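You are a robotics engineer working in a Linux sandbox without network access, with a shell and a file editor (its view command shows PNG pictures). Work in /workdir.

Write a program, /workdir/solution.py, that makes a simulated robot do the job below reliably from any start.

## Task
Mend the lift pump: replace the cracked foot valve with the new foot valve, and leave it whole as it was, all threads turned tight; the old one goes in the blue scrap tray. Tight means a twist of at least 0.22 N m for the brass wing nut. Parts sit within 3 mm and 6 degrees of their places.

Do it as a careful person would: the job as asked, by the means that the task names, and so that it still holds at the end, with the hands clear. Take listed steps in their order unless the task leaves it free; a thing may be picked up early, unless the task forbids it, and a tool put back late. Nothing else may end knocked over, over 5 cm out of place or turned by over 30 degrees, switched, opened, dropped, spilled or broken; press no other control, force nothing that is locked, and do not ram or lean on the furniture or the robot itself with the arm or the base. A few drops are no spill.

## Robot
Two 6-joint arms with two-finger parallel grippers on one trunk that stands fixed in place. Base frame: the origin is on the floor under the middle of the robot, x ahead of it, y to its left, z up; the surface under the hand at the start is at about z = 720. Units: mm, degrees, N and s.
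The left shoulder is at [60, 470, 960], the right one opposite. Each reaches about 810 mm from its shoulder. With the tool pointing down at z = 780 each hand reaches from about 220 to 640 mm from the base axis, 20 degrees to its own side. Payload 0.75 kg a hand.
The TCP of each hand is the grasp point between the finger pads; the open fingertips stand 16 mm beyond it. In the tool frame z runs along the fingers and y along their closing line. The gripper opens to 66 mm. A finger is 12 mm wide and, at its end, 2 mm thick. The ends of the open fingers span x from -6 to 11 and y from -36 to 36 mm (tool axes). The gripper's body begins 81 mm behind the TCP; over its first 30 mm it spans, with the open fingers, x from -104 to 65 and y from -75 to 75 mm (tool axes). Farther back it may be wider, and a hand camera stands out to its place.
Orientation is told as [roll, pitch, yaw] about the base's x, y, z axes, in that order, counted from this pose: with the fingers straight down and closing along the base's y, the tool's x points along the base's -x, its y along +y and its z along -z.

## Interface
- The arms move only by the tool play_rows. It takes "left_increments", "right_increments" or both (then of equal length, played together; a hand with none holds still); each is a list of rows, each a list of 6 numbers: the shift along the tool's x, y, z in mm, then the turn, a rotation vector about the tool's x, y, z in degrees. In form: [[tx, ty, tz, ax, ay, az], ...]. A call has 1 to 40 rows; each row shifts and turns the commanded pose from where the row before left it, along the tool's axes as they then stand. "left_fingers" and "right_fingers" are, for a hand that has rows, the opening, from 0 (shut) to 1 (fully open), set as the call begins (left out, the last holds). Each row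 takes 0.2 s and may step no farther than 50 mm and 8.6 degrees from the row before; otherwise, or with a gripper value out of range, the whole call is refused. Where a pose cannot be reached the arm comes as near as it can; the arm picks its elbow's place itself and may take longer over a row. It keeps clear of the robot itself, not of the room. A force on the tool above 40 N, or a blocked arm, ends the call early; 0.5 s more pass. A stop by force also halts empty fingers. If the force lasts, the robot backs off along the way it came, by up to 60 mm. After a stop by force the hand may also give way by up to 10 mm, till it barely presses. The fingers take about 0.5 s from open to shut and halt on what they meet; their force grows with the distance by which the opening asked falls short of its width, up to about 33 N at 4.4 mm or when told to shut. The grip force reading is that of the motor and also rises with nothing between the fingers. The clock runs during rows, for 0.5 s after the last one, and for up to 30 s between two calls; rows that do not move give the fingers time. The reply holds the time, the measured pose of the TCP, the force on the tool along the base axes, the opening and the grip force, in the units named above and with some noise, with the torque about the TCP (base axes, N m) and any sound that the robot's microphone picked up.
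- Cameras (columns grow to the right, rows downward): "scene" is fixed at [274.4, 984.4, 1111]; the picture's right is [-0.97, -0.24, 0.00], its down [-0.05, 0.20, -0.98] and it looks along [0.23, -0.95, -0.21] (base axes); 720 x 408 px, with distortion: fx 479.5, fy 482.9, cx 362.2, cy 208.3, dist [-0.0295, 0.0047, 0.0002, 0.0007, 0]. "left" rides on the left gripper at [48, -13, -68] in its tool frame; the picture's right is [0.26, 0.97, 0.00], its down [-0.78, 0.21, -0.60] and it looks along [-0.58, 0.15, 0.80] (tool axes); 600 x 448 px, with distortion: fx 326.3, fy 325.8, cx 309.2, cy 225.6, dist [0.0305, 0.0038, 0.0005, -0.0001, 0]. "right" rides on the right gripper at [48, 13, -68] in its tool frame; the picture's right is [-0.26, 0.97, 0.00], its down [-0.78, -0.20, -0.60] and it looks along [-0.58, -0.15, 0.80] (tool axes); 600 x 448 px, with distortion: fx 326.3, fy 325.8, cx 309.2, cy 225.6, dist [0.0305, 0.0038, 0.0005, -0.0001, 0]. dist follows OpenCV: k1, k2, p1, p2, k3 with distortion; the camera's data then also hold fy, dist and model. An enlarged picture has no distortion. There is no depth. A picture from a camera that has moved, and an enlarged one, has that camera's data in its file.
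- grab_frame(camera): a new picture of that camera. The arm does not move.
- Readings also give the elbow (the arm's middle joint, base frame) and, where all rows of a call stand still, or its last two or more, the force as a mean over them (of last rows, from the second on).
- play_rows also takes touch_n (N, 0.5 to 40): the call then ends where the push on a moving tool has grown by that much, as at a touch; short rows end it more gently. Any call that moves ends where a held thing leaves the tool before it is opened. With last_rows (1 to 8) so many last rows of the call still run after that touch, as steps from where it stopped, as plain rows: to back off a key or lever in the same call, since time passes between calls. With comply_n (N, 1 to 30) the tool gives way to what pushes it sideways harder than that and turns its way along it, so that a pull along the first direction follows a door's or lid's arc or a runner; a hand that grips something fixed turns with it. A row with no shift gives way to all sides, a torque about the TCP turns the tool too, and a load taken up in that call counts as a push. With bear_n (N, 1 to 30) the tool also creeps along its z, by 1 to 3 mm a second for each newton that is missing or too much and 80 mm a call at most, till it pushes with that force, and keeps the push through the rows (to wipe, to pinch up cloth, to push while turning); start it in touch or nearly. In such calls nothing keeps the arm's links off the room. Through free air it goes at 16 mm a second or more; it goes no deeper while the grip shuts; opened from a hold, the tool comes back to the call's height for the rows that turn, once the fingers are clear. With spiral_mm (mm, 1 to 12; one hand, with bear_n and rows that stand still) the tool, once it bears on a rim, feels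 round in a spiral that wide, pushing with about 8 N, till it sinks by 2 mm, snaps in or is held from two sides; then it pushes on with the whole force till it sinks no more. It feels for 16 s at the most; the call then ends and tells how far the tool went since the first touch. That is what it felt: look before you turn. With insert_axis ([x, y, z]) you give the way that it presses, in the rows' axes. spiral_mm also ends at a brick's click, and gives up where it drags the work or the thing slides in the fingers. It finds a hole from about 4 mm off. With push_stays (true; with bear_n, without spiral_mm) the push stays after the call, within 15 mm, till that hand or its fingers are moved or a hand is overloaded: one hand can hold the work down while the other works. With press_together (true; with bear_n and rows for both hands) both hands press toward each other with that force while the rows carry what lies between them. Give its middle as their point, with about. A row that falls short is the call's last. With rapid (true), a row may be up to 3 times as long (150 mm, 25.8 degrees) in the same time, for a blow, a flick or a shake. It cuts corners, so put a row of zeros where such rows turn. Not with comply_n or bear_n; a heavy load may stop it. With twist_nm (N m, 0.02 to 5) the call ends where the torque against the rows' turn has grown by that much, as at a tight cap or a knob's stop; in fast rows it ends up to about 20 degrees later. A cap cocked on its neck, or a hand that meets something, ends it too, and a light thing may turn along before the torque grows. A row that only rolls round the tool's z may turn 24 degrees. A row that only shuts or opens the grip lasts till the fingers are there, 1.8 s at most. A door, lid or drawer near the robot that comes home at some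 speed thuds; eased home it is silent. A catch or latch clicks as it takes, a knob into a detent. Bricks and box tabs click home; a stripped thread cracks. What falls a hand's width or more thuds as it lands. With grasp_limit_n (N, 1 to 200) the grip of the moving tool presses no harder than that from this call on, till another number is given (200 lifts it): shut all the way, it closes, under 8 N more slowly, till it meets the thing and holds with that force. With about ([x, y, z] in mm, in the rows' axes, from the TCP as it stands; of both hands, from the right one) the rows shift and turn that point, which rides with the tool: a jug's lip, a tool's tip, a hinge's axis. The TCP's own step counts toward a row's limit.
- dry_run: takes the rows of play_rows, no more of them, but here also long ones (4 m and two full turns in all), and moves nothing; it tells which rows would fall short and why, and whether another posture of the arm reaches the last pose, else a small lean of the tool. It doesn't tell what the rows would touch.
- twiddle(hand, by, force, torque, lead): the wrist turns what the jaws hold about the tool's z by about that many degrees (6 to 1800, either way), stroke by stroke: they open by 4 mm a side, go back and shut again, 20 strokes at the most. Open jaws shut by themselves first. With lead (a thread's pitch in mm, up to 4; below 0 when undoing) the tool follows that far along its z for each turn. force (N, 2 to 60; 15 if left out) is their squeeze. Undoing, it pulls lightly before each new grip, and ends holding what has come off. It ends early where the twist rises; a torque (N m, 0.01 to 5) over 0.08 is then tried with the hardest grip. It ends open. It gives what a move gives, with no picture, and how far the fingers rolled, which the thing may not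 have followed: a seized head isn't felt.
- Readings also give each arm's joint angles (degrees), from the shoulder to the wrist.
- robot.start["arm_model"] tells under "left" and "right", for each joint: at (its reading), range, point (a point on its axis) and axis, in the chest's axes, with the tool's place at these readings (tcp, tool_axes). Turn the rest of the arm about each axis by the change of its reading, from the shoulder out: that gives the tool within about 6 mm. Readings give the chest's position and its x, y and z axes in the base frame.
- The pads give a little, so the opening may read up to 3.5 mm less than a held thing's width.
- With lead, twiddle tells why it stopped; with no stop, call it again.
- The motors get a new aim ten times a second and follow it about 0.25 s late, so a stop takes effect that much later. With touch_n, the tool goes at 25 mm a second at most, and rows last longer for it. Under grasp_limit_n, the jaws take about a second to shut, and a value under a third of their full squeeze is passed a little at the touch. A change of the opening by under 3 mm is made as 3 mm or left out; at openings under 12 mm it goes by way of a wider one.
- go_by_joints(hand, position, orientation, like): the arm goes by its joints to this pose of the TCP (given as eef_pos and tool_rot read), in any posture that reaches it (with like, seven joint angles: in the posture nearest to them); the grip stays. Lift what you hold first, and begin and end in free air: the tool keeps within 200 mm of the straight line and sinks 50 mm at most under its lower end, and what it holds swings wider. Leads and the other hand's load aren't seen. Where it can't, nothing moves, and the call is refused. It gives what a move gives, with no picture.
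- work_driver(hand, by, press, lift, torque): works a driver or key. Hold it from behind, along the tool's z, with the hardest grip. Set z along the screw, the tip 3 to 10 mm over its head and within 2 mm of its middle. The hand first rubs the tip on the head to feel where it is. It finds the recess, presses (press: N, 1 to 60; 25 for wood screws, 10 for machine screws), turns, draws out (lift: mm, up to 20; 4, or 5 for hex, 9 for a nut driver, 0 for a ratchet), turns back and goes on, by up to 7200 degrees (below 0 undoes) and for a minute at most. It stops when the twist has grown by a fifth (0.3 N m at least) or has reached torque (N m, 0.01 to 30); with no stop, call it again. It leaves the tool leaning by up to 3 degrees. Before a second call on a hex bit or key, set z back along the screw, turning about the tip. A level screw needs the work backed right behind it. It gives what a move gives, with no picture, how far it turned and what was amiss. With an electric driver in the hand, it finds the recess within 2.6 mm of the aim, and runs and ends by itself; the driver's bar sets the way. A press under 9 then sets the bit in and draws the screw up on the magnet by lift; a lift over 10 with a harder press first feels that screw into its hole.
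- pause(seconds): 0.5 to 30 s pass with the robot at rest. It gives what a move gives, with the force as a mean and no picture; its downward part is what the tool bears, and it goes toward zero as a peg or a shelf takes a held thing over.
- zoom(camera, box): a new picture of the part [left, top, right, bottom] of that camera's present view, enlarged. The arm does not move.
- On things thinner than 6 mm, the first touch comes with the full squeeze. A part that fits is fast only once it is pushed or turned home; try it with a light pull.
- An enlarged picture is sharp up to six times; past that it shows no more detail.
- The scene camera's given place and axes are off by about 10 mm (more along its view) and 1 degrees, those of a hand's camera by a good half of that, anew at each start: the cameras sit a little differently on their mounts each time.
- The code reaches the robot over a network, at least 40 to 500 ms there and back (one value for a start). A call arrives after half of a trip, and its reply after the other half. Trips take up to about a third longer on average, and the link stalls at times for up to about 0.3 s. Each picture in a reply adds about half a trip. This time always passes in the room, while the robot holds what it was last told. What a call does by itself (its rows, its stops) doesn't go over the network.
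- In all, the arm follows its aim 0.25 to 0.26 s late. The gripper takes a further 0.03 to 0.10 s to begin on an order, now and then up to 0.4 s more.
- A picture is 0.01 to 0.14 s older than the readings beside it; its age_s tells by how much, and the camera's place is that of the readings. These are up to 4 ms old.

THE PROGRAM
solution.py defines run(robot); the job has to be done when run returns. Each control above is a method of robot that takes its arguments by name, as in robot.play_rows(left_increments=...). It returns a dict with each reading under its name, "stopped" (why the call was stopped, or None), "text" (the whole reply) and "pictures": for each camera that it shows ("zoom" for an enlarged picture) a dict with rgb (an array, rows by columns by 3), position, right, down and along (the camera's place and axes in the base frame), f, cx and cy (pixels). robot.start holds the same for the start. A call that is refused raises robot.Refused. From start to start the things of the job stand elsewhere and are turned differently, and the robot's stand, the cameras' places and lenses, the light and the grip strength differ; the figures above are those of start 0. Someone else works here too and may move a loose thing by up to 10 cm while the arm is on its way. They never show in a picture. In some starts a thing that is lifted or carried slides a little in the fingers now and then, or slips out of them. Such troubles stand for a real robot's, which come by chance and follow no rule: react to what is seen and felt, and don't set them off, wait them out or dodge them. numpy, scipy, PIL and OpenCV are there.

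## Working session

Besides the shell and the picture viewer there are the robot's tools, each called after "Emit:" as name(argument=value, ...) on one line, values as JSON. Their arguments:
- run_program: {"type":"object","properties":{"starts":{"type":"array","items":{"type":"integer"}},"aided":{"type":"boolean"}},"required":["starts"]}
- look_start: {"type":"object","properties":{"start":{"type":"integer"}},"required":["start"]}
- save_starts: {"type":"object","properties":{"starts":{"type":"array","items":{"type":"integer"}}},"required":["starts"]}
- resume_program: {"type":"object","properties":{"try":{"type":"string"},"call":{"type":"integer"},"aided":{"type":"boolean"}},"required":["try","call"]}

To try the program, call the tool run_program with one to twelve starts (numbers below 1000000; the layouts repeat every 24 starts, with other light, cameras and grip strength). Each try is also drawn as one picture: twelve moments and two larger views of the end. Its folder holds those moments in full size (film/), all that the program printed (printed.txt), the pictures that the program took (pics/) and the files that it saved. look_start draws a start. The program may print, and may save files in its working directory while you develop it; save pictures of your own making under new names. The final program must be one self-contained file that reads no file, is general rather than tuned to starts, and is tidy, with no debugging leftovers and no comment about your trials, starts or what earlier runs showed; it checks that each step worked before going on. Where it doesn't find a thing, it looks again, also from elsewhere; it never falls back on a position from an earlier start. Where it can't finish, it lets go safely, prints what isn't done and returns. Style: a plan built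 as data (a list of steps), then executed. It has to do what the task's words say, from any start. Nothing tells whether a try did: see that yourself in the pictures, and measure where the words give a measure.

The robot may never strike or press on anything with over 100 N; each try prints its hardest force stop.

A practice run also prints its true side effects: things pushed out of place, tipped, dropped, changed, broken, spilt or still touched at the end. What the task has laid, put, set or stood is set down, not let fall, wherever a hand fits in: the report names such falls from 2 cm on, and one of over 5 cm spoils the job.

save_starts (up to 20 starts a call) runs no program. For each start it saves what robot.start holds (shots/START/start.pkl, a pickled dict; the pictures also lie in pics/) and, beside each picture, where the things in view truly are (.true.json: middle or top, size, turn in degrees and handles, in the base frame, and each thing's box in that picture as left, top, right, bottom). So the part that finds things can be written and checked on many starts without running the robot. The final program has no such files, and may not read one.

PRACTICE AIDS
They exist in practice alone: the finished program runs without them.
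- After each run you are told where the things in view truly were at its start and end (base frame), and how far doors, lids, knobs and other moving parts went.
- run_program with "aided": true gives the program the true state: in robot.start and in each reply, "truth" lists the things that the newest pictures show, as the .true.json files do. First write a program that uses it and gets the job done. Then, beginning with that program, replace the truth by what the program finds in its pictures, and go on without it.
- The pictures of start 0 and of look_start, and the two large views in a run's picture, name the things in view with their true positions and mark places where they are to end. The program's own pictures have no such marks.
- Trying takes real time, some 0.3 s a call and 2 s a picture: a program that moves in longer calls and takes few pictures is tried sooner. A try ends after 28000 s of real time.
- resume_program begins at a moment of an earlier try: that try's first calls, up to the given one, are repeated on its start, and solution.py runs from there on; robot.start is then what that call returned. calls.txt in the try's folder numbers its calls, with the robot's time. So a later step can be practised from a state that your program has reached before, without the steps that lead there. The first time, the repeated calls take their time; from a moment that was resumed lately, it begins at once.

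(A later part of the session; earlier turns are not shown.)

```bash
cd /workdir && cat src/c_view.py src/d_find.py
```

```text
# ---------------------------------------------------------------- pictures

def paint_maps(image):
    """How much each pixel looks like each paint, after taking out the colour cast."""
    log, light = np.log(image + 6), image.mean(2)
    rg, gb = log[..., 0] - log[..., 1], log[..., 1] - log[..., 2]
    pale = (light > np.percentile(light, 60)) & (np.abs(rg) < 0.35) & (np.abs(gb) < 0.35)
    if pale.sum() > 200:
        rg, gb = rg - np.median(rg[pale]), gb - np.median(gb[pale])
    light = light / np.percentile(light, 85)
    grey = ramp(np.hypot(rg, gb), 0.3, 0.16)
    maps = np.zeros((10, *light.shape), np.float32)
    maps[GREEN] = ramp(rg, -0.12, -0.35) * ramp(gb, -0.12, 0.02)
    maps[BLUE] = ramp(gb, -0.15, -0.4) * ramp(rg, -0.05, -0.25)
    maps[RED] = ramp(rg - gb, 0.3, 0.6) * ramp(rg, 0.25, 0.6)
    maps[BRASS] = ramp(gb, 0.2, 0.5) * ramp(gb - rg, 0.1, 0.35) * ramp(rg, -0.1, 0.05)
    maps[WOOD] = ramp(rg, 0.12, 0.35) * ramp(rg - gb, 0.6, 0.35) * ramp(rg - gb, -0.3, -0.1)
    maps[LEATHER] = ramp(rg, 0.12, 0.3) * ramp(gb, 0.12, 0.35)
    maps[DARK] = grey * ramp(light, 0.55, 0.4)
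    maps[PAPER] = grey * ramp(light, 0.4, 0.6)
    maps[STEEL] = 0.3 * grey
    maps[NONE] = 0.4 * grey * ramp(light, 0.45, 0.7)
    return maps


class View:
    """A picture without distortion, its paint maps and the camera pose that came with it."""

    def __init__(self, picture):
        self.focal = np.array([picture["f"], picture.get("fy", picture["f"])], float)
        self.centre = np.array([picture["cx"], picture["cy"]], float)
        self.rgb = np.ascontiguousarray(picture["rgb"])
        self.size = np.array(self.rgb.shape[1::-1])
        if picture.get("dist") is not None:
            K = np.vstack([np.c_[np.diag(self.focal), self.centre], [0, 0, 1]])
            grid = cv2.initUndistortRectifyMap(K, np.array(picture["dist"], float), None, K,
                                               self.rgb.shape[1::-1], cv2.CV_32FC1)
            self.rgb = cv2.remap(self.rgb, *grid, cv2.INTER_CUBIC, borderMode=cv2.BORDER_REPLICATE)
        axes = np.array([picture["right"], picture["down"], picture["along"]], float).T
        self.given = pose(picture["position"], Rot.from_matrix(axes).as_rotvec(degrees=True))
        self.image = cv2.GaussianBlur(self.rgb.astype(np.float32), (0, 0), 0.6)
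        self.maps = paint_maps(self.image)

    def project(self, points):
        return points[..., :2] / np.maximum(points[..., 2:], 1) * self.focal + self.centre

    def rays(self, pixels):
        rays = np.c_[(pixels - self.centre) / self.focal, np.ones(len(pixels))]
        return rays / norm(rays)[:, None]

    def inside(self, pixels, margin=5):
        return np.all((pixels > margin) & (pixels < self.size - 1 - margin), -1)


def sample(image, pixels):
    pixels = pixels.astype(np.float32)
    return cv2.remap(image, pixels[..., 0], pixels[..., 1], cv2.INTER_LINEAR, borderMode=cv2.BORDER_REPLICATE)


class Outline:
    """Points along the lines where the first `traced` bodies should show a change of paint."""

    def __init__(self, view, bodies, traced, spacing=4.0):
        found = [np.zeros((0, 7))]
        for i, (hulls, T) in enumerate(bodies[:traced]):
            eye = inv(T)[:3, 3]
            for h in hulls:
                if not h.traced:
                    continue
                a, b = h.points[h.outline(eye).T]
                length = norm(view.project(apply(T, a)) - view.project(apply(T, b))).clip(1e-6, 1500) / spacing
                run = np.r_[0, np.cumsum(length)]
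                at = np.arange(0.5, run[-1])
                k = np.searchsorted(run, at) - 1
                along = (b - a)[k]
                found.append(np.c_[a[k] + along * ((at - run[k]) / length[k])[:, None],
                                   along / norm(along)[:, None], np.full(len(k), i)])
        found = np.vstack(found)
        self.points, self.who = found[:, :3], found[:, 6].astype(int)
        seen = self.placed(bodies)
        pixels = view.project(seen)
        across = (view.project(self.placed(bodies, 0.1 * found[:, 3:6])) - pixels)[:, ::-1] * [1, -1]
        across /= norm(across)[:, None] + 1e-9
        k = np.nonzero((seen[:, 2] > 15) & view.inside(pixels))[0]
        probes = np.vstack([pixels[k] + d * across[k] for d in (0, -0.4, 0.4, -2, 2)])
        depth, paint, _ = (a.reshape(5, -1) for a in cast(bodies, view.rays(probes)))
        far = norm(seen[k])
        clear = ((depth[0] > far - 0.6) & (depth[1:3].min(0) < far + 4)
                 & (paint[1] != paint[2]) & (paint[1] == paint[3]) & (paint[2] == paint[4]))
        k = k[clear]
        self.points, self.who, self.pixels, self.across = self.points[k], self.who[k], pixels[k], across[k]
        self.before, self.after = paint[1][clear], paint[2][clear]
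        self.view, self.targets, self.matched = view, self.pixels, np.zeros(len(k), bool)

    def placed(self, bodies, offset=0.0):
        T = np.array([T for _, T in bodies])[self.who]
        return np.einsum("nij,nj->ni", T[:, :3, :3], self.points + offset) + T[:, :3, 3]

    def match(self, reach):
        """Seeks, across each line, the place where the picture shows the expected change; between greys, any change."""
        t = np.arange(-reach - 3, reach + 3.01, 0.5)
        path = self.pixels[:, None] + t[None, :, None] * self.across[:, None]
        likeness = np.zeros(path.shape[:2], np.float32)
        for paint in set(self.before) | set(self.after):
            sign = (self.before == paint) * 1.0 - (self.after == paint)
            likeness += sign[:, None] * sample(self.view.maps[paint], path)
        n = len(t) - 12
        change = sum(likeness[:, 6 - j:6 - j + n] - likeness[:, 6 + j:6 + j + n] for j in range(2, 7)) / 5
        colour = sample(self.view.image, path)
        step = norm(colour[:, 7:7 + n] - colour[:, 5:5 + n])
        both_grey = np.isin(self.before, GREYS) & np.isin(self.after, GREYS)
        change[both_grey] = ramp(step[both_grey], 3, 25)
        peak = np.zeros(step.shape, bool)
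        peak[:, 1:-1] = (step[:, 1:-1] >= step[:, :-2]) & (step[:, 1:-1] > step[:, 2:])
        merit = peak * change.clip(0, 1) * np.sqrt(step) * np.exp(-0.5 * (t[6:-6] / reach) ** 2)
        i, j = np.arange(len(step)), merit.argmax(1).clip(1, n - 2)
        left, top, right = step[i, j - 1], step[i, j], step[i, j + 1]
        offset = t[6 + j] + 0.25 * np.clip((left - right) / np.minimum(left - 2 * top + right, -1e-3), -1, 1)
        self.targets = self.pixels + offset[:, None] * self.across
        self.matched = peak[i, j] & (change[i, j] > 0.25) & (top > 1.5)

    def misses(self, bodies):
        return np.sum((self.view.project(self.placed(bodies)) - self.targets) * self.across, 1)


class Fit:
    """Moves bodies till their outlines lie on the picture's.

    place(x) gives the bodies for the unknowns x, which are scaled so that each is 0 +- 1 beforehand.
    """

    def __init__(self, view, place, traced, x, reaches):
        self.x, self.cov = np.array(x, float), np.eye(len(x))
        for reach in reaches:
            self.outline = line = Outline(view, place(self.x), traced, 4.0 if reach < 10 else 6.0)
            if len(line.who) < 8:
                break
            line.match(reach)
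            miss = line.misses(place(self.x))
            J = np.array([line.misses(place(self.x + d)) - miss for d in np.eye(len(x)) * 1e-3]).T * 1e3
            move = np.zeros(len(x))
            for scale in reach * np.array([0.6, 0.45, 0.35, 0.25]):
                weight = line.matched / (1 + ((miss + J @ move) / scale) ** 2) / max(1.5, scale) ** 2
                self.cov = np.linalg.inv(J.T @ (J * weight[:, None]) + np.eye(len(x)))
                move = -self.cov @ (J.T @ (weight * miss) + self.x)
            self.x = self.x + move
        self.bodies = place(self.x)
        slack = np.maximum(1.3, 0.35 * view.focal[0] / line.placed(self.bodies)[:, 2])
        self.hits = line.matched & (np.abs(line.misses(self.bodies)) < slack)

    def count(self, bodies=None):
        """How many points of these bodies were looked for, and how many were found."""
        own = np.ones(len(self.hits), bool) if bodies is None else np.isin(self.outline.who, bodies)
        return int(own.sum()), int(self.hits[own].sum())

    def share(self, bodies=None):
        sought, found = self.count(bodies)
        return found / (sought + 5)

    def merit(self, bodies=None):
        sought, found = self.count(bodies)
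        return found - 0.6 * (sought - found)

    def shows(self, bodies=None, share=0.45):
        return self.count(bodies)[1] >= 15 and self.share(bodies) > share

    def lacks(self, bodies):
        return self.count(bodies)[0] >= 40 and self.share(bodies) < 0.3


# ---------------------------------------------------------------- finding things in a picture

def dots(r, z, paint, weight, n=8):
    return [(*point, paint, weight / n) for point in ring(r, z, n=n)]


# Where, about a thing's axis, its paints should (+) and should not (-) show, however it is turned.
MARKS = {
    "pump": [*(d for z in (50, 80, 110, 140) for d in dots(12, z, GREEN, 0.25, 4)), *dots(6, 197, RED, 0.6, 4),
             *dots(56, 20, WOOD, 0.7, 12), *dots(130, 90, GREEN, -0.7), *dots(130, 0, WOOD, -0.4)],
    "barrel": [*dots(20, 112, GREEN, 0.6), *dots(10, 50, GREEN, 0.4), *dots(90, 112, GREEN, -1)],
    "head": [*dots(9, 24, BRASS, 0.5), *dots(22, 12, GREEN, 0.7), *dots(85, 6, GREEN, -1, 12)],
    "new valve": [*dots(4, 20, BRASS, 0.5), *dots(16, 10, LEATHER, 0.7), *dots(16, 10, WOOD, -0.3),
                  *dots(42, 4, LEATHER, -1, 12), *dots(42, 4, WOOD, 0.7, 12)],
    "old valve": [*dots(4, 20, GREEN, 0.5), *dots(16, 10, DARK, 0.7), *dots(42, 4, DARK, -1, 12)],
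    "nut": [*dots(6, 9, BRASS, 1), *dots(22, 4, LEATHER, -0.6, 12), *dots(22, 4, WOOD, 0.5, 12), *dots(34, 9, BRASS, -1, 12)],
    "knob": [*dots(8, 22, RED, 1), *dots(38, 22, RED, -1, 12)],
    "tray": [*dots(20, 15, BLUE, 0.4), *dots(42, 15, BLUE, 0.6), *dots(100, 15, BLUE, -1, 12)],
}

# How a loose part can rest: the headings worth trying when it stands, and its tilts and spins when it has fallen.
HEADINGS = {"barrel": range(0, 360, 30), "head": range(0, 180, 30), "valve": [0], "nut": range(0, 180, 30), "knob": [0],
            "tray": range(0, 360, 30)}
FALLS = {"knob": [(73, 0), (90, 0), (180, 0)], "valve": [(133, 0), (180, 0)], "barrel": [(90, 92), (90, -92)],
         "nut": [(44, 90), (90, 19), (90, -19), (121, 0), (180, 0)]}

# Poses in the barrel's frame that the plunger, which can tip about its piston, and the head on its rod may have.
TIPPINGS = [np.eye(4), *(pose((0, 0, 30), turn) @ upright(0, 0, -30) for turn in ring(12, 0, n=6))]
PERCHES = {"plunger": [T @ ON_BARREL["plunger"] for T in TIPPINGS],
           "head": [T @ upright(0, 0, 7, yaw) @ ON_BARREL["head"] for T in TIPPINGS for yaw in HEADINGS["head"]]}


def kind_of(name):
    return name.split()[-1]


def middle_of(name, T):
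    return apply(T, (0, 0, BOUNDS[name].middle[2]))


def resting(name, T, place):
    """A part's pose, shifted so that its middle is over a place and its lowest point is at that height."""
    return shifted(T, np.subtract(place, (*middle_of(name, T)[:2], apply(T, SKINS[name])[:, 2].min())))


def rests(name, place):
    """Poses that a part may have at a place."""
    kind = kind_of(name)
    turns = [upright(0, 0, 0, heading) @ pose(turn=(0, tilt, 0)) @ upright(0, 0, 0, spin)
             for tilt, spin in [(0, 0), *FALLS.get(kind, ())]
             for heading in (range(0, 360, 36) if tilt % 180 else HEADINGS[kind])]
    return [resting(name, T, place) for T in turns]


def stands(T):
    return tilt_of(T) < 25


def spots(view, camera, marks, middle, reach, step, shown=1.0):
    """The three places on the table, best first, where the colours of the shown pixels suit the marks."""
    run = np.arange(-reach, reach + 1, step)
    x, y = np.meshgrid(middle[0] + run, middle[1] + run)
    seen = apply(inv(camera), np.stack([x, y, 0 * x], -1))
    score, maps = np.zeros(x.shape, np.float32), view.maps * shown
    for *offset, paint, weight in marks:
        pixels = view.project(seen + np.array(offset) @ camera[:3, :3]).clip(-9, 2000)
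        score += weight * sample(maps[paint], pixels) * view.inside(pixels, 0)
    score = cv2.GaussianBlur(score, (0, 0), 1.0)
    peaks = np.argwhere((score >= cv2.dilate(score, np.ones((9, 9)))) & (score > 0.2))
    return [(x[i, j], y[i, j]) for i, j in sorted(peaks, key=lambda p: -score[p[0], p[1]])[:3]]


def narrowing(view, distance, error):
    """How far, round by round, to seek edges that are at first off by about this many mm."""
    first = float(np.clip(error * view.focal[0] / distance, 4, 40))
    return [*np.geomspace(first, 2.5, 2 + int(np.log(first / 2.5) / 0.4)), 2]


def find_mount(views, nominal):
    """Where the camera sits on the hand, and how surely, from both fingers' outline at several openings; or None."""
    mount, root = nominal, np.diag([5, 5, 9, 0.45, 0.45, 0.45])
    starts = [np.array([x, 0, z, 0, 0, 0]) for x in (0, -1.3, 1.3) for z in (0, -1.2, 1.2)]

    def worse_finger(fit):
        return min(fit.share([0]), fit.share([1]))

    for view, opening in views:
        def place(x):
            return finger_bodies(mount @ nudge(root @ x), opening)

        fit = max((Fit(view, place, 2, x, narrowing(view, 80, 9)) for x in starts), key=worse_finger)
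        if worse_finger(fit) < 0.4:
            return None
        mount, root, starts = mount @ nudge(root @ fit.x), root @ np.linalg.cholesky(fit.cov), starts[:1]
    return mount, root @ root.T


WHOLE_PUMP = ["base", "barrel", "head", "knob"]


def find_pump(view, camera, doubt, middle, reach, yaws):
    """The best fit of the whole pump to a picture whose camera is off by about `doubt`, or None."""
    best, spread = None, np.r_[doubt, 15, 15, 15]
    for x0, y0 in spots(view, camera, MARKS["pump"], middle, reach, 6):
        reaches = narrowing(view, norm(camera[:3, 3] - (x0, y0, 80)), 24)
        for yaw in yaws:
            def pump(x, start=upright(x0, y0, 0, yaw)):
                return start @ upright(*(x * spread)[6:8], 0, x[8] * spread[8])

            def place(x):
                T = inv(camera @ nudge(x[:6] * spread[:6])) @ pump(x)
                return [(SHAPES[name], T @ SEATS[name]) for name in WHOLE_PUMP]

            fit = Fit(view, place, len(WHOLE_PUMP), np.zeros(9), reaches)
            fit.pump, fit.camera = pump(fit.x), camera @ nudge(fit.x[:6] * spread[:6])
            if fit.count()[1] > 50 and (best is None or fit.share() > best.share()):
                best = fit
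        if best and best.share() > 0.6:
            break
    return best if best and best.share() > 0.45 else None
```

```bash
cd /workdir && cat src/e_arm.py
```

```text
# ---------------------------------------------------------------- the arm

class Trouble(Exception):
    """Something did not work."""


class Slip(Trouble):
    """A part has left the fingers."""


class Cramped(Trouble):
    """The hand has no room for its usual grasp."""


class Chain:
    """The arm's six joints as the robot describes them; the last counts to the left, seen from over the tool."""
    USED = [0, 1, 3, 4, 5, 6]

    def __init__(self, start, hand):
        model, chest = start["arm_model"][hand], np.array(start["chest position"], float)
        self.tool = pose(model["tcp"] + chest, Rot.from_matrix(np.array(model["tool_axes"]).T).as_rotvec(degrees=True))
        self.points, self.axes = np.array(model["point"])[self.USED] + chest, np.array(model["axis"])[self.USED]
        self.signs = np.r_[np.ones(5), -np.sign(self.axes[5] @ self.tool[:3, 2])]
        self.zero, self.ranges = np.array(model["at"])[self.USED] * self.signs, np.array(model["range"])[self.USED]
        self.points[5], self.axes[5] = self.tool[:3, 3], -self.tool[:3, 2]
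        self.axes /= norm(self.axes)[:, None]

    def forward(self, q):
        """The tool's pose and how it moves with each joint, per degree."""
        T, points, axes = np.eye(4), [], []
        turns = Rot.from_rotvec(self.axes * (q - self.zero)[:, None], degrees=True).as_matrix()
        for point, axis, R in zip(self.points, self.axes, turns):
            points.append(apply(T, point))
            axes.append(T[:3, :3] @ axis)
            joint = np.eye(4)
            joint[:3, :3], joint[:3, 3] = R, point - R @ point
            T = T @ joint
        T = T @ self.tool
        return T, np.vstack([np.radians(np.cross(axes, T[:3, 3] - points)).T, np.transpose(axes)])

    def spare(self, q):
        """How many degrees the joints keep from their ends, and the wrist from being straight."""
        return min((q - self.ranges[:, 0]).min(), (self.ranges[:, 1] - q).min(), q[4] * np.cos(np.radians(q[3])) - 8)

    def inverse(self, goal, q):
        for _ in range(20):
            T, J = self.forward(q)
            step = np.linalg.solve(J.T @ J + 1e-4 * np.eye(6), J.T @ gap(T, goal))
            q = q + step / max(1.0, np.abs(step).max() / 20)
            if np.abs(step).max() < 1e-2:
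                break
        return q


class Calibration:
    """A Kalman filter for where the hand and its camera truly are, given the joint readings."""
    STAND, ZEROS, SAG, MOUNT, LOCAL = slice(0, 6), slice(6, 11), slice(11, 14), slice(14, 20), slice(20, 26)
    LOCAL_SPREAD = np.array([0.6, 0.6, 0.6, 0.2, 0.2, 0.2])

    def __init__(self, chain, origin, mount, mount_cov):
        self.chain, self.stand0, self.mount0 = chain, inv(origin), mount
        self.x = np.zeros(26)
        self.cov = np.diag(np.r_[25, 25, 4, 0.3, 0.3, 6, 1, 1.5, 2.5, 2.5, 2.5, 0.4, 0.4, 0.4,
                                 np.zeros(6), self.LOCAL_SPREAD] ** 2)
        self.cov[self.MOUNT, self.MOUNT] = mount_cov
        self.last_q = None

    def stand(self, x=None):
        """The robot's base frame in the world."""
        return nudge((self.x if x is None else x)[self.STAND]) @ self.stand0

    def mount(self, x=None):
        """The camera on the hand."""
        return self.mount0 @ nudge((self.x if x is None else x)[self.MOUNT])

    def tool(self, q, x=None):
        x = self.x if x is None else x
        lever = self.chain.forward(q)[1][2, [1, 2, 4]] / 8
        bent = q + np.r_[0, x[self.ZEROS]]
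        bent[[1, 2, 4]] += x[self.SAG] * lever
        return self.stand(x) @ self.chain.forward(bent)[0] @ nudge(x[self.LOCAL])

    def camera(self, q, x=None):
        return self.tool(q, x) @ self.mount(x)

    def joints(self, goal, q):
        """The readings near q, but with the elbow bent, at which the tool will truly be at the goal."""
        q = np.r_[q[:2], max(q[2], 25), q[3:]]
        for _ in range(3):
            q = self.chain.inverse(self.chain.forward(q)[0] @ inv(self.tool(q)) @ goal, q)
        return q

    def expect(self, q):
        """The camera's pose at these readings, and a root of its covariance."""
        kept = 0.0 if self.last_q is None else np.exp(-0.05 - np.abs(q - self.last_q).max() / 25)
        fade = np.r_[np.ones(20), np.full(6, kept)]
        self.x, self.cov, self.last_q = self.x * fade, self.cov * np.outer(fade, fade), q
        self.cov[self.LOCAL, self.LOCAL] += np.diag(self.LOCAL_SPREAD ** 2) * (1 - kept ** 2)
        camera = self.camera(q)
        self.slopes = np.array([six(inv(camera) @ self.camera(q, self.x + d)) for d in np.eye(26) * 1e-3]).T * 1e3
        self.root = np.linalg.cholesky(self.slopes @ self.cov @ self.slopes.T)
        return camera, self.root

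    def learn(self, x, cov):
        """Takes in what a picture said of the pose last expected, in units of that root."""
        gain = self.cov @ np.linalg.solve(self.root, self.slopes).T
        self.x = self.x + gain @ x
        self.cov = self.cov - gain @ (np.eye(6) - cov) @ gain.T


class Arm:
    """Moves one arm to true poses.

    Each joint is a spring that sticks within a band. Its aim is the wanted reading, plus its droop, plus the
    band in the way it goes, plus the stretch that makes the tool push up or down with the wanted force.
    """
    BAND = np.array([0.33, 0.72, 0.5, 0.12, 0.2, 0.3])
    DROOP = np.array([0.0, -0.75, 0.4, 0.0, -0.45, 0.0])
    STIFFNESS = np.array([43.0, 265.0, 227.0, 20.0, 37.0, 22.0])  # N m a radian
    WRIST, REACH, ROLL = np.array([0.0, 0.0, -200.0]), 592.0, 171.0

    def __init__(self, robot, hand):
        self.robot, self.hand = robot, hand
        self.chain = Chain(robot.start, hand)
        self.heard = []
        self.read(robot.start)
        self.aim, self.droop, self.way, self.load = self.q.copy(), self.DROOP.copy(), np.zeros(6), 0.0
        self.given_mount = inv(self.chain.forward(self.q)[0]) @ View(robot.start["pictures"][hand]).given
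        self.calibration = Calibration(self.chain, upright(0, 0, TABLE_Z), self.given_mount, np.eye(6))

    def read(self, reply):
        self.reply = reply
        self.heard += re.findall(r"heard: (.*)", reply["text"])
        T = np.eye(4)
        T[:3, :3] = Rot.from_euler("xyz", self.reading("tool_rot"), degrees=True).as_matrix()
        T = shifted(T @ DOWN, self.reading("eef_pos"))
        q = self.reading("joint angles")[Chain.USED] * self.chain.signs
        there, J = self.chain.forward(q)
        weight = np.array([0.5, 0.5, 0.5, 0.7, 0.7, 0.7])
        self.q = q + np.linalg.lstsq(np.vstack([J * weight[:, None], np.eye(6)]),
                                     np.r_[gap(there, T) * weight, np.zeros(6)], rcond=None)[0]

    def reading(self, name):
        return np.array(self.reply[f"{self.hand}_{name}"], float)

    @property
    def opening(self):
        return float(self.reading("grip_width"))

    @property
    def tool(self):
        return self.calibration.tool(self.q)

    @property
    def shoulder(self):
        return apply(self.calibration.stand(), self.chain.points[1])

    def picture(self):
        """A new view of the hand's camera, and the joint readings that go with it."""
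        view = View(self.robot.grab_frame(camera=self.hand)["pictures"][self.hand])
        return view, self.chain.inverse(view.given @ inv(self.given_mount), self.q)

    def stretch(self, goal):
        return norm(apply(goal, self.WRIST) - self.shoulder)

    def azimuth(self, point):
        to = np.asarray(point)[:2] - self.shoulder[:2]
        return np.degrees(np.arctan2(to[1], to[0]))

    def roll_at(self, goal):
        """About what the last joint reads at a pose."""
        bias = self.calibration.x[Calibration.ZEROS][-1]
        return wrap(yaw_of(goal) - self.azimuth(apply(goal, self.WRIST)) - bias)

    def can_take(self, goal):
        """Whether the joints keep well clear of their ends at a pose."""
        return self.chain.spare(self.calibration.joints(goal, np.r_[self.q[:3], 0, 80, self.roll_at(goal)])) > 10

    def within_reach(self, goal):
        """The pose, leant outward about the fingertips by as much as the arm needs to reach it."""
        pivot = upright(*apply(goal, TIP), self.azimuth(goal[:3, 3]))
        for _ in range(30):
            excess = self.stretch(goal) - self.REACH
            if excess < 0.02:
                return goal
            goal = pivot @ pose(turn=(0, -min(excess / 3.8, 3), 0)) @ inv(pivot) @ goal
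            if lean_of(goal) > 60:
                break
        raise Trouble("a place is out of reach")

    def play(self, aims, opening=None, **options):
        """Plays rows through these joint aims. Gives why it stopped, if it did."""
        if opening is not None:
            options[f"{self.hand}_fingers"] = float(np.clip(opening / FULL_OPENING, 0, 1))
        last, steps = self.aim, []
        for aim in aims:
            whole = six(inv(self.chain.forward(last)[0]) @ self.chain.forward(aim)[0])
            only_roll = np.abs(aim - last)[:5].max() < 1e-9
            rows = abs(aim - last)[5] / 23 if only_roll else max(norm(whole[:3]) / 45, norm(whole[3:]) / 8)
            steps += list(np.linspace(last, aim, max(1, int(np.ceil(rows))) + 1)[1:])
            last = aim
        poses = [self.chain.forward(q)[0] for q in [self.aim] + steps]
        rows = [np.round(six(inv(a) @ b), 5).tolist() for a, b in zip(poses, poses[1:])]
        for first in range(0, len(rows), 40):
            self.read(self.robot.play_rows(**{f"{self.hand}_increments": rows[first:first + 40]}, **options))
            self.aim = steps[min(first + 40, len(steps)) - 1]
            if self.reply["stopped"]:
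                self.aim, self.way = self.q.copy(), np.zeros(6)
                self.droop = np.clip(self.droop, self.DROOP - 0.5, self.DROOP + 0.5)
                if "left the tool" in self.reply["stopped"]:
                    raise Slip("a part slipped out of the fingers")
                return self.reply["stopped"]
            if "out of reach" in self.reply["text"]:
                self.aim, self.way = self.q + self.offset(self.q), np.zeros(6)
                return "out of reach"
        return None

    def line(self, start, goal, speed):
        """Poses a row apart on the straight way between two; between far different leans the tool comes upright."""
        shift, swings = goal[:3, 3] - start[:3, 3], (swing_of(start), swing_of(goal))
        level = [pose(turn=-swing) @ T for swing, T in zip(swings, (start, goal))]
        spin = wrap(yaw_of(level[1]) - yaw_of(level[0]))
        spin += 360 * np.round((self.roll_at(level[1]) - self.roll_at(level[0]) - spin) / 360)
        change = norm(swings[1] - swings[0])
        dip = ramp(change, 20, 40)
        n = int(np.ceil(max(norm(shift) / (speed * 0.2), abs(spin) / 7.5, change * (1 + dip) / 3, 1e-3) * 1.3))
        t = np.arange(1, n + 1) / n
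        for s in t - 0.3 * np.sin(2 * np.pi * t) / (2 * np.pi):
            swing = (swings[0] * (1 - s) + swings[1] * s) * (1 - dip * np.sin(np.pi * s))
            between = pose(turn=swing) @ upright(0, 0, 0, spin * s) @ level[0]
            between[:3, 3] = start[:3, 3] + shift * s
            yield self.within_reach(between)

    def path(self, goals, speed):
        """Joint readings along straight lines through the goals."""
        path = [self.q]
        for start, goal in zip([self.tool, *goals], goals):
            for between in self.line(start, goal, speed):
                path.append(self.calibration.joints(between, path[-1]))
        if min(map(self.chain.spare, path[1:])) < min(self.chain.spare(self.q), 0) - 1:
            raise Trouble("the joints cannot go that way")
        return path[1:]

    def offset(self, q, lift=0.0):
        """What to add to the readings q to hold them against the droop, the load and this further force."""
        return self.droop + (self.load + lift) * self.chain.forward(q)[1][2] * 3.283 / self.STIFFNESS

    def follow(self, path, opening=None, learn=0.0, **options):
        """Plays a path of readings. In free air it may learn how far the joints hang back, where that moves the tool."""
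        aims, anchor, run = [], self.q.copy(), np.zeros(6)
        for before, q, after in zip([self.q] + path, path, path[1:] + path[-1:]):
            going = np.abs(after - anchor) > 0.1
            way = np.where(going, np.sign(after - anchor), self.way)
            anchor, run = np.where(going, q, anchor), np.where(way == self.way, run, 0) + np.abs(q - before)
            self.way = way
            aims.append(q + self.offset(q) + way * self.BAND)
        stopped = self.play(aims + aims[-1:], opening, **options)
        if not stopped:
            _, effects, ways = np.linalg.svd(self.chain.forward(self.q)[1])
            telling = ways[effects > 0.4]
            self.droop += learn * (run > 0.5) * (telling.T @ telling @ (path[-1] - self.q))
        return stopped

    def move(self, *goals, speed=150.0, opening=None):
        """Goes through the goals in free air."""
        stopped = self.follow(self.path(goals, speed), opening, learn=0.5)
        if stopped:
            raise Trouble(f"the arm was stopped: {stopped}")
        if norm(self.tool[:3, 3] - self.within_reach(goals[-1])[:3, 3]) > 15:
            raise Trouble("the arm did not get to where it was sent")

    def feel(self, *goals, speed=30.0):
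        """Goes through the goals as far as what it touches lets it."""
        return self.follow(self.path(goals, speed))

    def settle(self, goal, within=0.7, tries=3):
        """Comes down on a goal in free air, all joints running, till the readings agree with it."""
        for _ in range(tries):
            off = gap(self.tool, goal)
            if norm(off[:2]) < within and abs(off[2]) < 2 and norm(off[3:]) < 0.8:
                return
            q = self.calibration.joints(goal, self.q)
            back = self.calibration.joints(self.within_reach(raised(goal, 15)), q) - q
            back = np.where(back < -0.05, -1, 1) * np.maximum(np.abs(back), 0.8)
            start = [self.q + (q + back - self.q) * s for s in (0.5, 1)]
            stopped = self.follow(start + [q + back * s for s in (1, 0.85, 0.6, 0.35, 0.15, 0.04, 0)], learn=0.85)
            if stopped:
                raise Trouble(f"the arm was stopped: {stopped}")

    def touch_up(self, goal):
        """Makes good what the joints' friction has left of a way to a goal, but presses on nothing hard."""
        for _ in range(8):
            off = apply(goal, TIP) - apply(self.tool, TIP)
            if norm(off[:2]) < 1.6 and abs(off[2]) < 1.8:
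                return
            J = self.calibration.stand()[:3, :3] @ self.chain.forward(self.q)[1][:3]
            strain, most = J @ (self.aim - self.q - self.offset(self.q)), 1.5 * np.abs(J) @ self.BAND + 2
            slack = (strain * off < 0) & (np.abs(off) > 1.5)
            step = np.clip(strain * ~slack + off, -most, most) - strain
            if norm(step) < 0.7 or self.play([self.aim + np.linalg.pinv(J) @ step] * 2):
                return

    def rub(self, radius):
        """Goes round in a widening spiral and comes back to the middle."""
        tool, turns = self.tool, np.arange(1, 25) / 8
        reach = radius * np.minimum(0.25 + turns / 2.5, (3 - turns) * 2).clip(0, 1)
        goals = [shifted(tool, (r * np.cos(a), r * np.sin(a), 0)) for r, a in zip(reach, 2 * np.pi * turns)]
        self.follow([self.calibration.joints(goal, self.q) for goal in goals])

    def bear(self, lift, rows=3, over=None):
        """Pulls up (or, below zero, pushes down) with this force from where the tool stands, or plumb over a pose."""
        start = self.tool if over is None else raised(over, self.tool[2, 3] - over[2, 3])
        q = self.calibration.joints(self.within_reach(start), self.q)
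        push = self.chain.forward(q)[1][2]
        self.way = np.where(np.abs(push) > 1.5, np.sign(lift * push), 0.0)
        aim = q + self.offset(q, lift) + self.way * self.BAND
        return self.play([*np.linspace(self.aim, aim, rows + 1)[1:], aim])

    def relax(self):
        self.bear(0.0, 1)

    def roll(self, angle, step=23.0, **options):
        """Turns the last joint alone; above zero is to the left, seen from above."""
        n, self.way[5] = int(np.ceil(abs(angle) / step)), np.sign(angle)
        return self.play([self.aim + np.eye(6)[5] * angle * k / n for k in range(1, n + 1)], **options)

    def grip(self, opening, **options):
        self.play([self.aim] * 3, opening, **options)
        return self.opening
```

```bash
cd /workdir && cat src/f_bench.py
```

```text
# ---------------------------------------------------------------- knowing where things are

# How far a part may be from where it is thought to be: along and about x, y and z.
SEATED = np.array([0.7, 0.7, 0.4, 0.3, 0.3, 2.0])
SHIFTED = np.array([1.5, 1.5, 3.0, 1.0, 1.0, 5.0])
ON_ROD = np.array([0.3, 0.3, 0.5, 0.3, 0.3, 12.0])
SLIDING = np.array([0.7, 0.7, 5.0, 0.3, 0.3, 0.0])
ON_TABLE = np.array([10.0, 10.0, 0.0, 0.0, 0.0, 10.0])
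FALLEN = np.array([10.0, 10.0, 0.5, 2.5, 2.5, 18.0])
RIDING = np.array([0.4, 0.4, 0.3, 0.3, 0.3, 3.0])
PROPPED = np.array([10.0, 10.0, 2.0, 4.0, 4.0, 15.0])
PERCHED = {"head": np.array([5.0, 5.0, 4.0, 3.0, 3.0, 12.0]), "plunger": np.array([1.0, 1.0, 4.0, 4.0, 4.0, 0.0])}
HANGING = np.array([0.7, 0.7, 3.0, 1.5, 0.5, 2.0])
IN_HAND = np.array([2.0, 0.8, 2.0, 1.0, 2.5, 4.0])  # in the tool's axes, at the fingertips
HAND = "hand"

# The hand keeps out from behind the pump, where the leaflet leans, and off the robot's own stand.
BEHIND_PUMP = np.array([(0.55 * z, y, z) for z in range(0, 340, 14) for y in range(-350, 351, 14)])
OWN_STAND = np.array([(x, y, z) for y in range(-640, 641, 16)
                      for x, z in ((185, 790), (185, 815), (185, 840), (160, 840), (140, 840), (140, 880), (140, 920))])


def play_of(name, T):
    """How far a loose part may be from the way it is thought to rest."""
    if name == "barrel" and T[2, 3] > 10:
        return PROPPED
    return ON_TABLE if stands(T) else FALLEN


class Bench:
    """Where each part is thought to be: in the world, in the hand, or riding on another part."""

    def __init__(self, arm):
        self.arm, self.carriers = arm, {}
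        self.places = {name: seat for name, seat in SEATS.items() if name != "new valve"}

    def where(self, name, places=None, tool=None):
        T, carrier = (places or self.places)[name], self.carriers.get(name)
        if carrier == HAND:
            return (self.arm.tool if tool is None else tool) @ T
        return T if carrier is None else self.where(carrier, places, tool) @ T

    def put(self, name, T, carrier=None):
        """Notes that a part has this pose in the world and from now on moves with the carrier."""
        frame = self.arm.tool if carrier == HAND else self.where(carrier) if carrier else np.eye(4)
        self.places[name], self.carriers[name] = inv(frame) @ T, carrier

    def forget(self, *names):
        for name in names:
            self.places.pop(name, None)
            self.carriers.pop(name, None)

    def riders(self, carrier):
        direct = [name for name, its in self.carriers.items() if its == carrier]
        return direct + [name for rider in direct for name in self.riders(rider)]

    def with_head(self, name, spread):
        """What is loose when a part is: the head has some play on the barrel that carries it."""
        return {name: spread, **({"head": RIDING} if self.carriers.get("head") == name else {})}

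    def fit(self, shot, loose, guess, error, eye=None):
        """Fits the camera and the loose parts, each free by its six spreads, to a picture."""
        view, q = shot
        calibration = self.arm.calibration
        camera, root, mount = calibration.camera(q), calibration.root, calibration.mount()
        known = {**self.places, **guess}
        traced = list(dict.fromkeys([*loose, *(rider for name in loose for rider in self.riders(name)), "base"]))
        names = traced + [name for name in known if name not in traced]
        spreads = np.array([play_of(name, known[name]) if spread is ON_TABLE else spread
                            for name, spread in loose.items()]).reshape(-1, 6)
        pivots = [TIP if loose[name] is IN_HAND else known[name][:3, 3] for name in loose]
        fingers = finger_bodies(mount, self.arm.opening)

        def places(x):
            moves = np.zeros(spreads.shape)
            moves[spreads > 0] = x[6:] * spreads[spreads > 0]
            return {**known, **{name: pose(pivot + move[:3], move[3:]) @ shifted(known[name], -pivot)
                                for name, move, pivot in zip(loose, moves, pivots)}}

        def bodies(x):
            there, moved = camera @ nudge(root @ x[:6]), places(x)
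            tool, from_world = there @ inv(mount), inv(there)
            return [(SHAPES[name], from_world @ self.where(name, moved, tool)) for name in names] + fingers

        x = np.zeros(6 + np.count_nonzero(spreads))
        if eye is not None:
            x[:6] = np.linalg.solve(root, six(inv(camera) @ eye))
        reaches = narrowing(view, norm(apply(bodies(x)[0][1], BOUNDS[names[0]].middle)), error)
        fit = Fit(view, bodies, len(traced), x, reaches)
        fit.names, fit.places, fit.guess = traced, places(fit.x), guess
        fit.own = {name: [traced.index(part) for part in (name, *self.riders(name))] for name in traced}
        return fit

    def look(self, loose, error=4.0, guesses=({},), shot=None, eye=None):
        """Takes in what a picture shows of the loose parts. Gives the names of those that it shows.

        Of several guesses at the first part the best is taken; the first wins if it is good or nearly as good.
        """
        shot = shot or self.arm.picture()
        calibration, fits = self.arm.calibration, []
        calibration.expect(shot[1])
        for guess in guesses:
            seats = {name: SEATS[name] for name in loose if loose[name] is SEATED}
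            fits.append(self.fit(shot, loose, {**seats, **guess}, error, eye))
            own = fits[0].own[fits[0].names[0]]
            if fits[0].share(own) > 0.8:
                break
        fit = max(fits, key=lambda f: f.merit(own) + 3 * (f is fits[0]))
        seen = [name for name in loose if fit.shows(fit.own[name], 0.36 if loose[name] is SEATED else 0.45)
                and not fit.lacks(fit.own[name][:1])]
        if len(seen) < len(loose):
            guess = {name: T for name, T in fit.guess.items() if name in seen}
            fit = self.fit(shot, {name: loose[name] for name in seen}, guess, error, eye)
        if not fit.shows():
            return []
        mount = calibration.mount()
        calibration.learn(fit.x[:6], fit.cov[:6, :6])
        for name in seen:
            in_hand = self.carriers.get(name) == HAND
            self.places[name] = (calibration.mount() @ inv(mount) if in_hand else np.eye(4)) @ fit.places[name]
        return seen + ["base"] * fit.shows(fit.own["base"])

    def over_tray(self, point):
        return "tray" in self.places and np.all(np.abs(apply(inv(self.where("tray")), point)[:2]) < TRAY)

    def unexplained(self, name, shot):
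        """Which pixels show neither the fingers nor a known thing that could be taken for this part."""
        (view, q), calibration = shot, self.arm.calibration
        from_world = inv(calibration.camera(q))
        bodies = [(SHAPES[other], from_world @ self.where(other)) for other in self.places
                  if other != name and other not in self.riders(name)]
        grid = np.stack(np.meshgrid(*(np.arange(1.5, n, 4) for n in view.size)), -1)
        paint = cast(bodies + finger_bodies(calibration.mount(), self.arm.opening), view.rays(grid.reshape(-1, 2)))[1]
        grounds = [NONE, WOOD, PAPER, BLUE, *{GREEN} - {hull.paint for hull in SHAPES[name]}]
        free = np.isin(paint, grounds).reshape(grid.shape[:2]).astype(np.float32)
        return cv2.resize(cv2.erode(free, np.ones((3, 3))), view.rgb.shape[1::-1])

    def shelves(self, name):
        """What a loose part can come to rest on, over the table: the middle and the half size of each top."""
        plate = (upright(0, 0, PLATE_TOP), PLATE)
        if kind_of(name) in ("nut", "knob"):
            return [plate, (raised(self.where("head"), HEAD_TOP), HEAD)]
        if name == "barrel":
            return [(raised(SEATS[name], 6), np.full(2, FOOT))]
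        return [(SEATS[name], np.full(2, 15)), plate] if name in SEATS else []

    def hints(self, name, shot, middle, reach):
        """Where on the table, in the tray or on the pump, within reach of the middle, a part's colours show."""
        camera, marks, places = self.arm.calibration.camera(shot[1]), MARKS.get(name) or MARKS[kind_of(name)], []
        for x, y in spots(shot[0], camera, marks, middle, reach, 3, self.unexplained(name, shot)):
            low = np.array([x, y, 0.0])
            if (np.abs(low[:2]) - PLATE).max() > 0:
                places.append(low + (0, 0, TRAY_FLOOR * (name != "tray" and self.over_tray(low))))
            for shelf, half in self.shelves(name):
                high = low + (camera[:3, 3] - low) * shelf[2, 3] / camera[2, 3]
                in_foot = half is PLATE and norm(high[:2]) < FOOT
                if (np.abs(apply(inv(shelf), high)[:2]) - half).max() < 5 and not in_foot:
                    places.append(high)
        return places

    def spot(self, name, shot, places, guesses=()):
        """Tries a loose part in these poses, and in all that it may have at each of the places."""
        error, loose = 4 + BOUNDS[name].radius / 4, self.with_head(name, ON_TABLE)
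        return any(name in self.look(loose, error, [{name: T} for T in (*guesses, *rests(name, place))], shot)
                   for place in places)

    def obstacles(self, but=()):
        """Points on all that stands about, but for these parts and what the hand carries."""
        skipped = {*but, *self.riders(HAND), *(rider for name in but for rider in self.riders(name))}
        farthest = max(self.where(name)[0, 3] for name in self.places if name not in self.riders(HAND))
        return np.vstack([BEHIND_PUMP + (max(80, farthest + 35), 0, 0), apply(self.arm.calibration.stand(), OWN_STAND),
                          *(apply(self.where(name), SKINS[name]) for name in self.places if name not in skipped)])

    def room(self, tool, opening, points, cargo=()):
        """How near the hand at a pose, and the cargo in it, comes to the points."""
        local = apply(inv(tool), points[norm(points - tool[:3, 3]) < 280])
        beside = np.c_[local[:, 0], np.abs(local[:, 1]) - opening / 2, local[:, 2]]
        body = HANDS[self.arm.hand]
        lowest = min(apply(tool, hull.points)[:, 2].min() for hull in body)
        return min(lowest, *(hull.distance(local) for hull in body), *(hull.distance(beside) for hull in FINGERS[1]),
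                   *(BOUNDS[name].distance(apply(inv(self.where(name, tool=np.eye(4))), local)) for name in cargo))

    def is_narrow(self, tool, opening):
        return self.room(tool, opening, self.obstacles(), self.riders(HAND)) < 11

    def travel(self, goal, opening=None):
        """Goes up as little as needed, across, and down to the goal."""
        arm, points, cargo = self.arm, self.obstacles(), self.riders(HAND)
        start, widest = arm.tool, max(arm.opening, opening or 0)
        for height in max(start[2, 3], goal[2, 3]) + np.arange(0, 330, 15):
            up, over = raised(start, height - start[2, 3]), raised(goal, height - goal[2, 3])
            if all(self.room(T, widest, points, cargo) > 12 for T in arm.line(up, over, 100)):
                break
        else:
            raise Trouble("the hand finds no free way")
        if height > start[2, 3] and self.is_narrow(start, arm.opening):
            arm.move(up, speed=70)
            up = arm.tool
        if height > goal[2, 3] and self.is_narrow(goal, opening or arm.opening):
            arm.move(up, over, opening=opening)
            arm.settle(arm.within_reach(over), 1.0)
            arm.move(goal, speed=60)
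        else:
            arm.move(up, over, goal, opening=opening)
```

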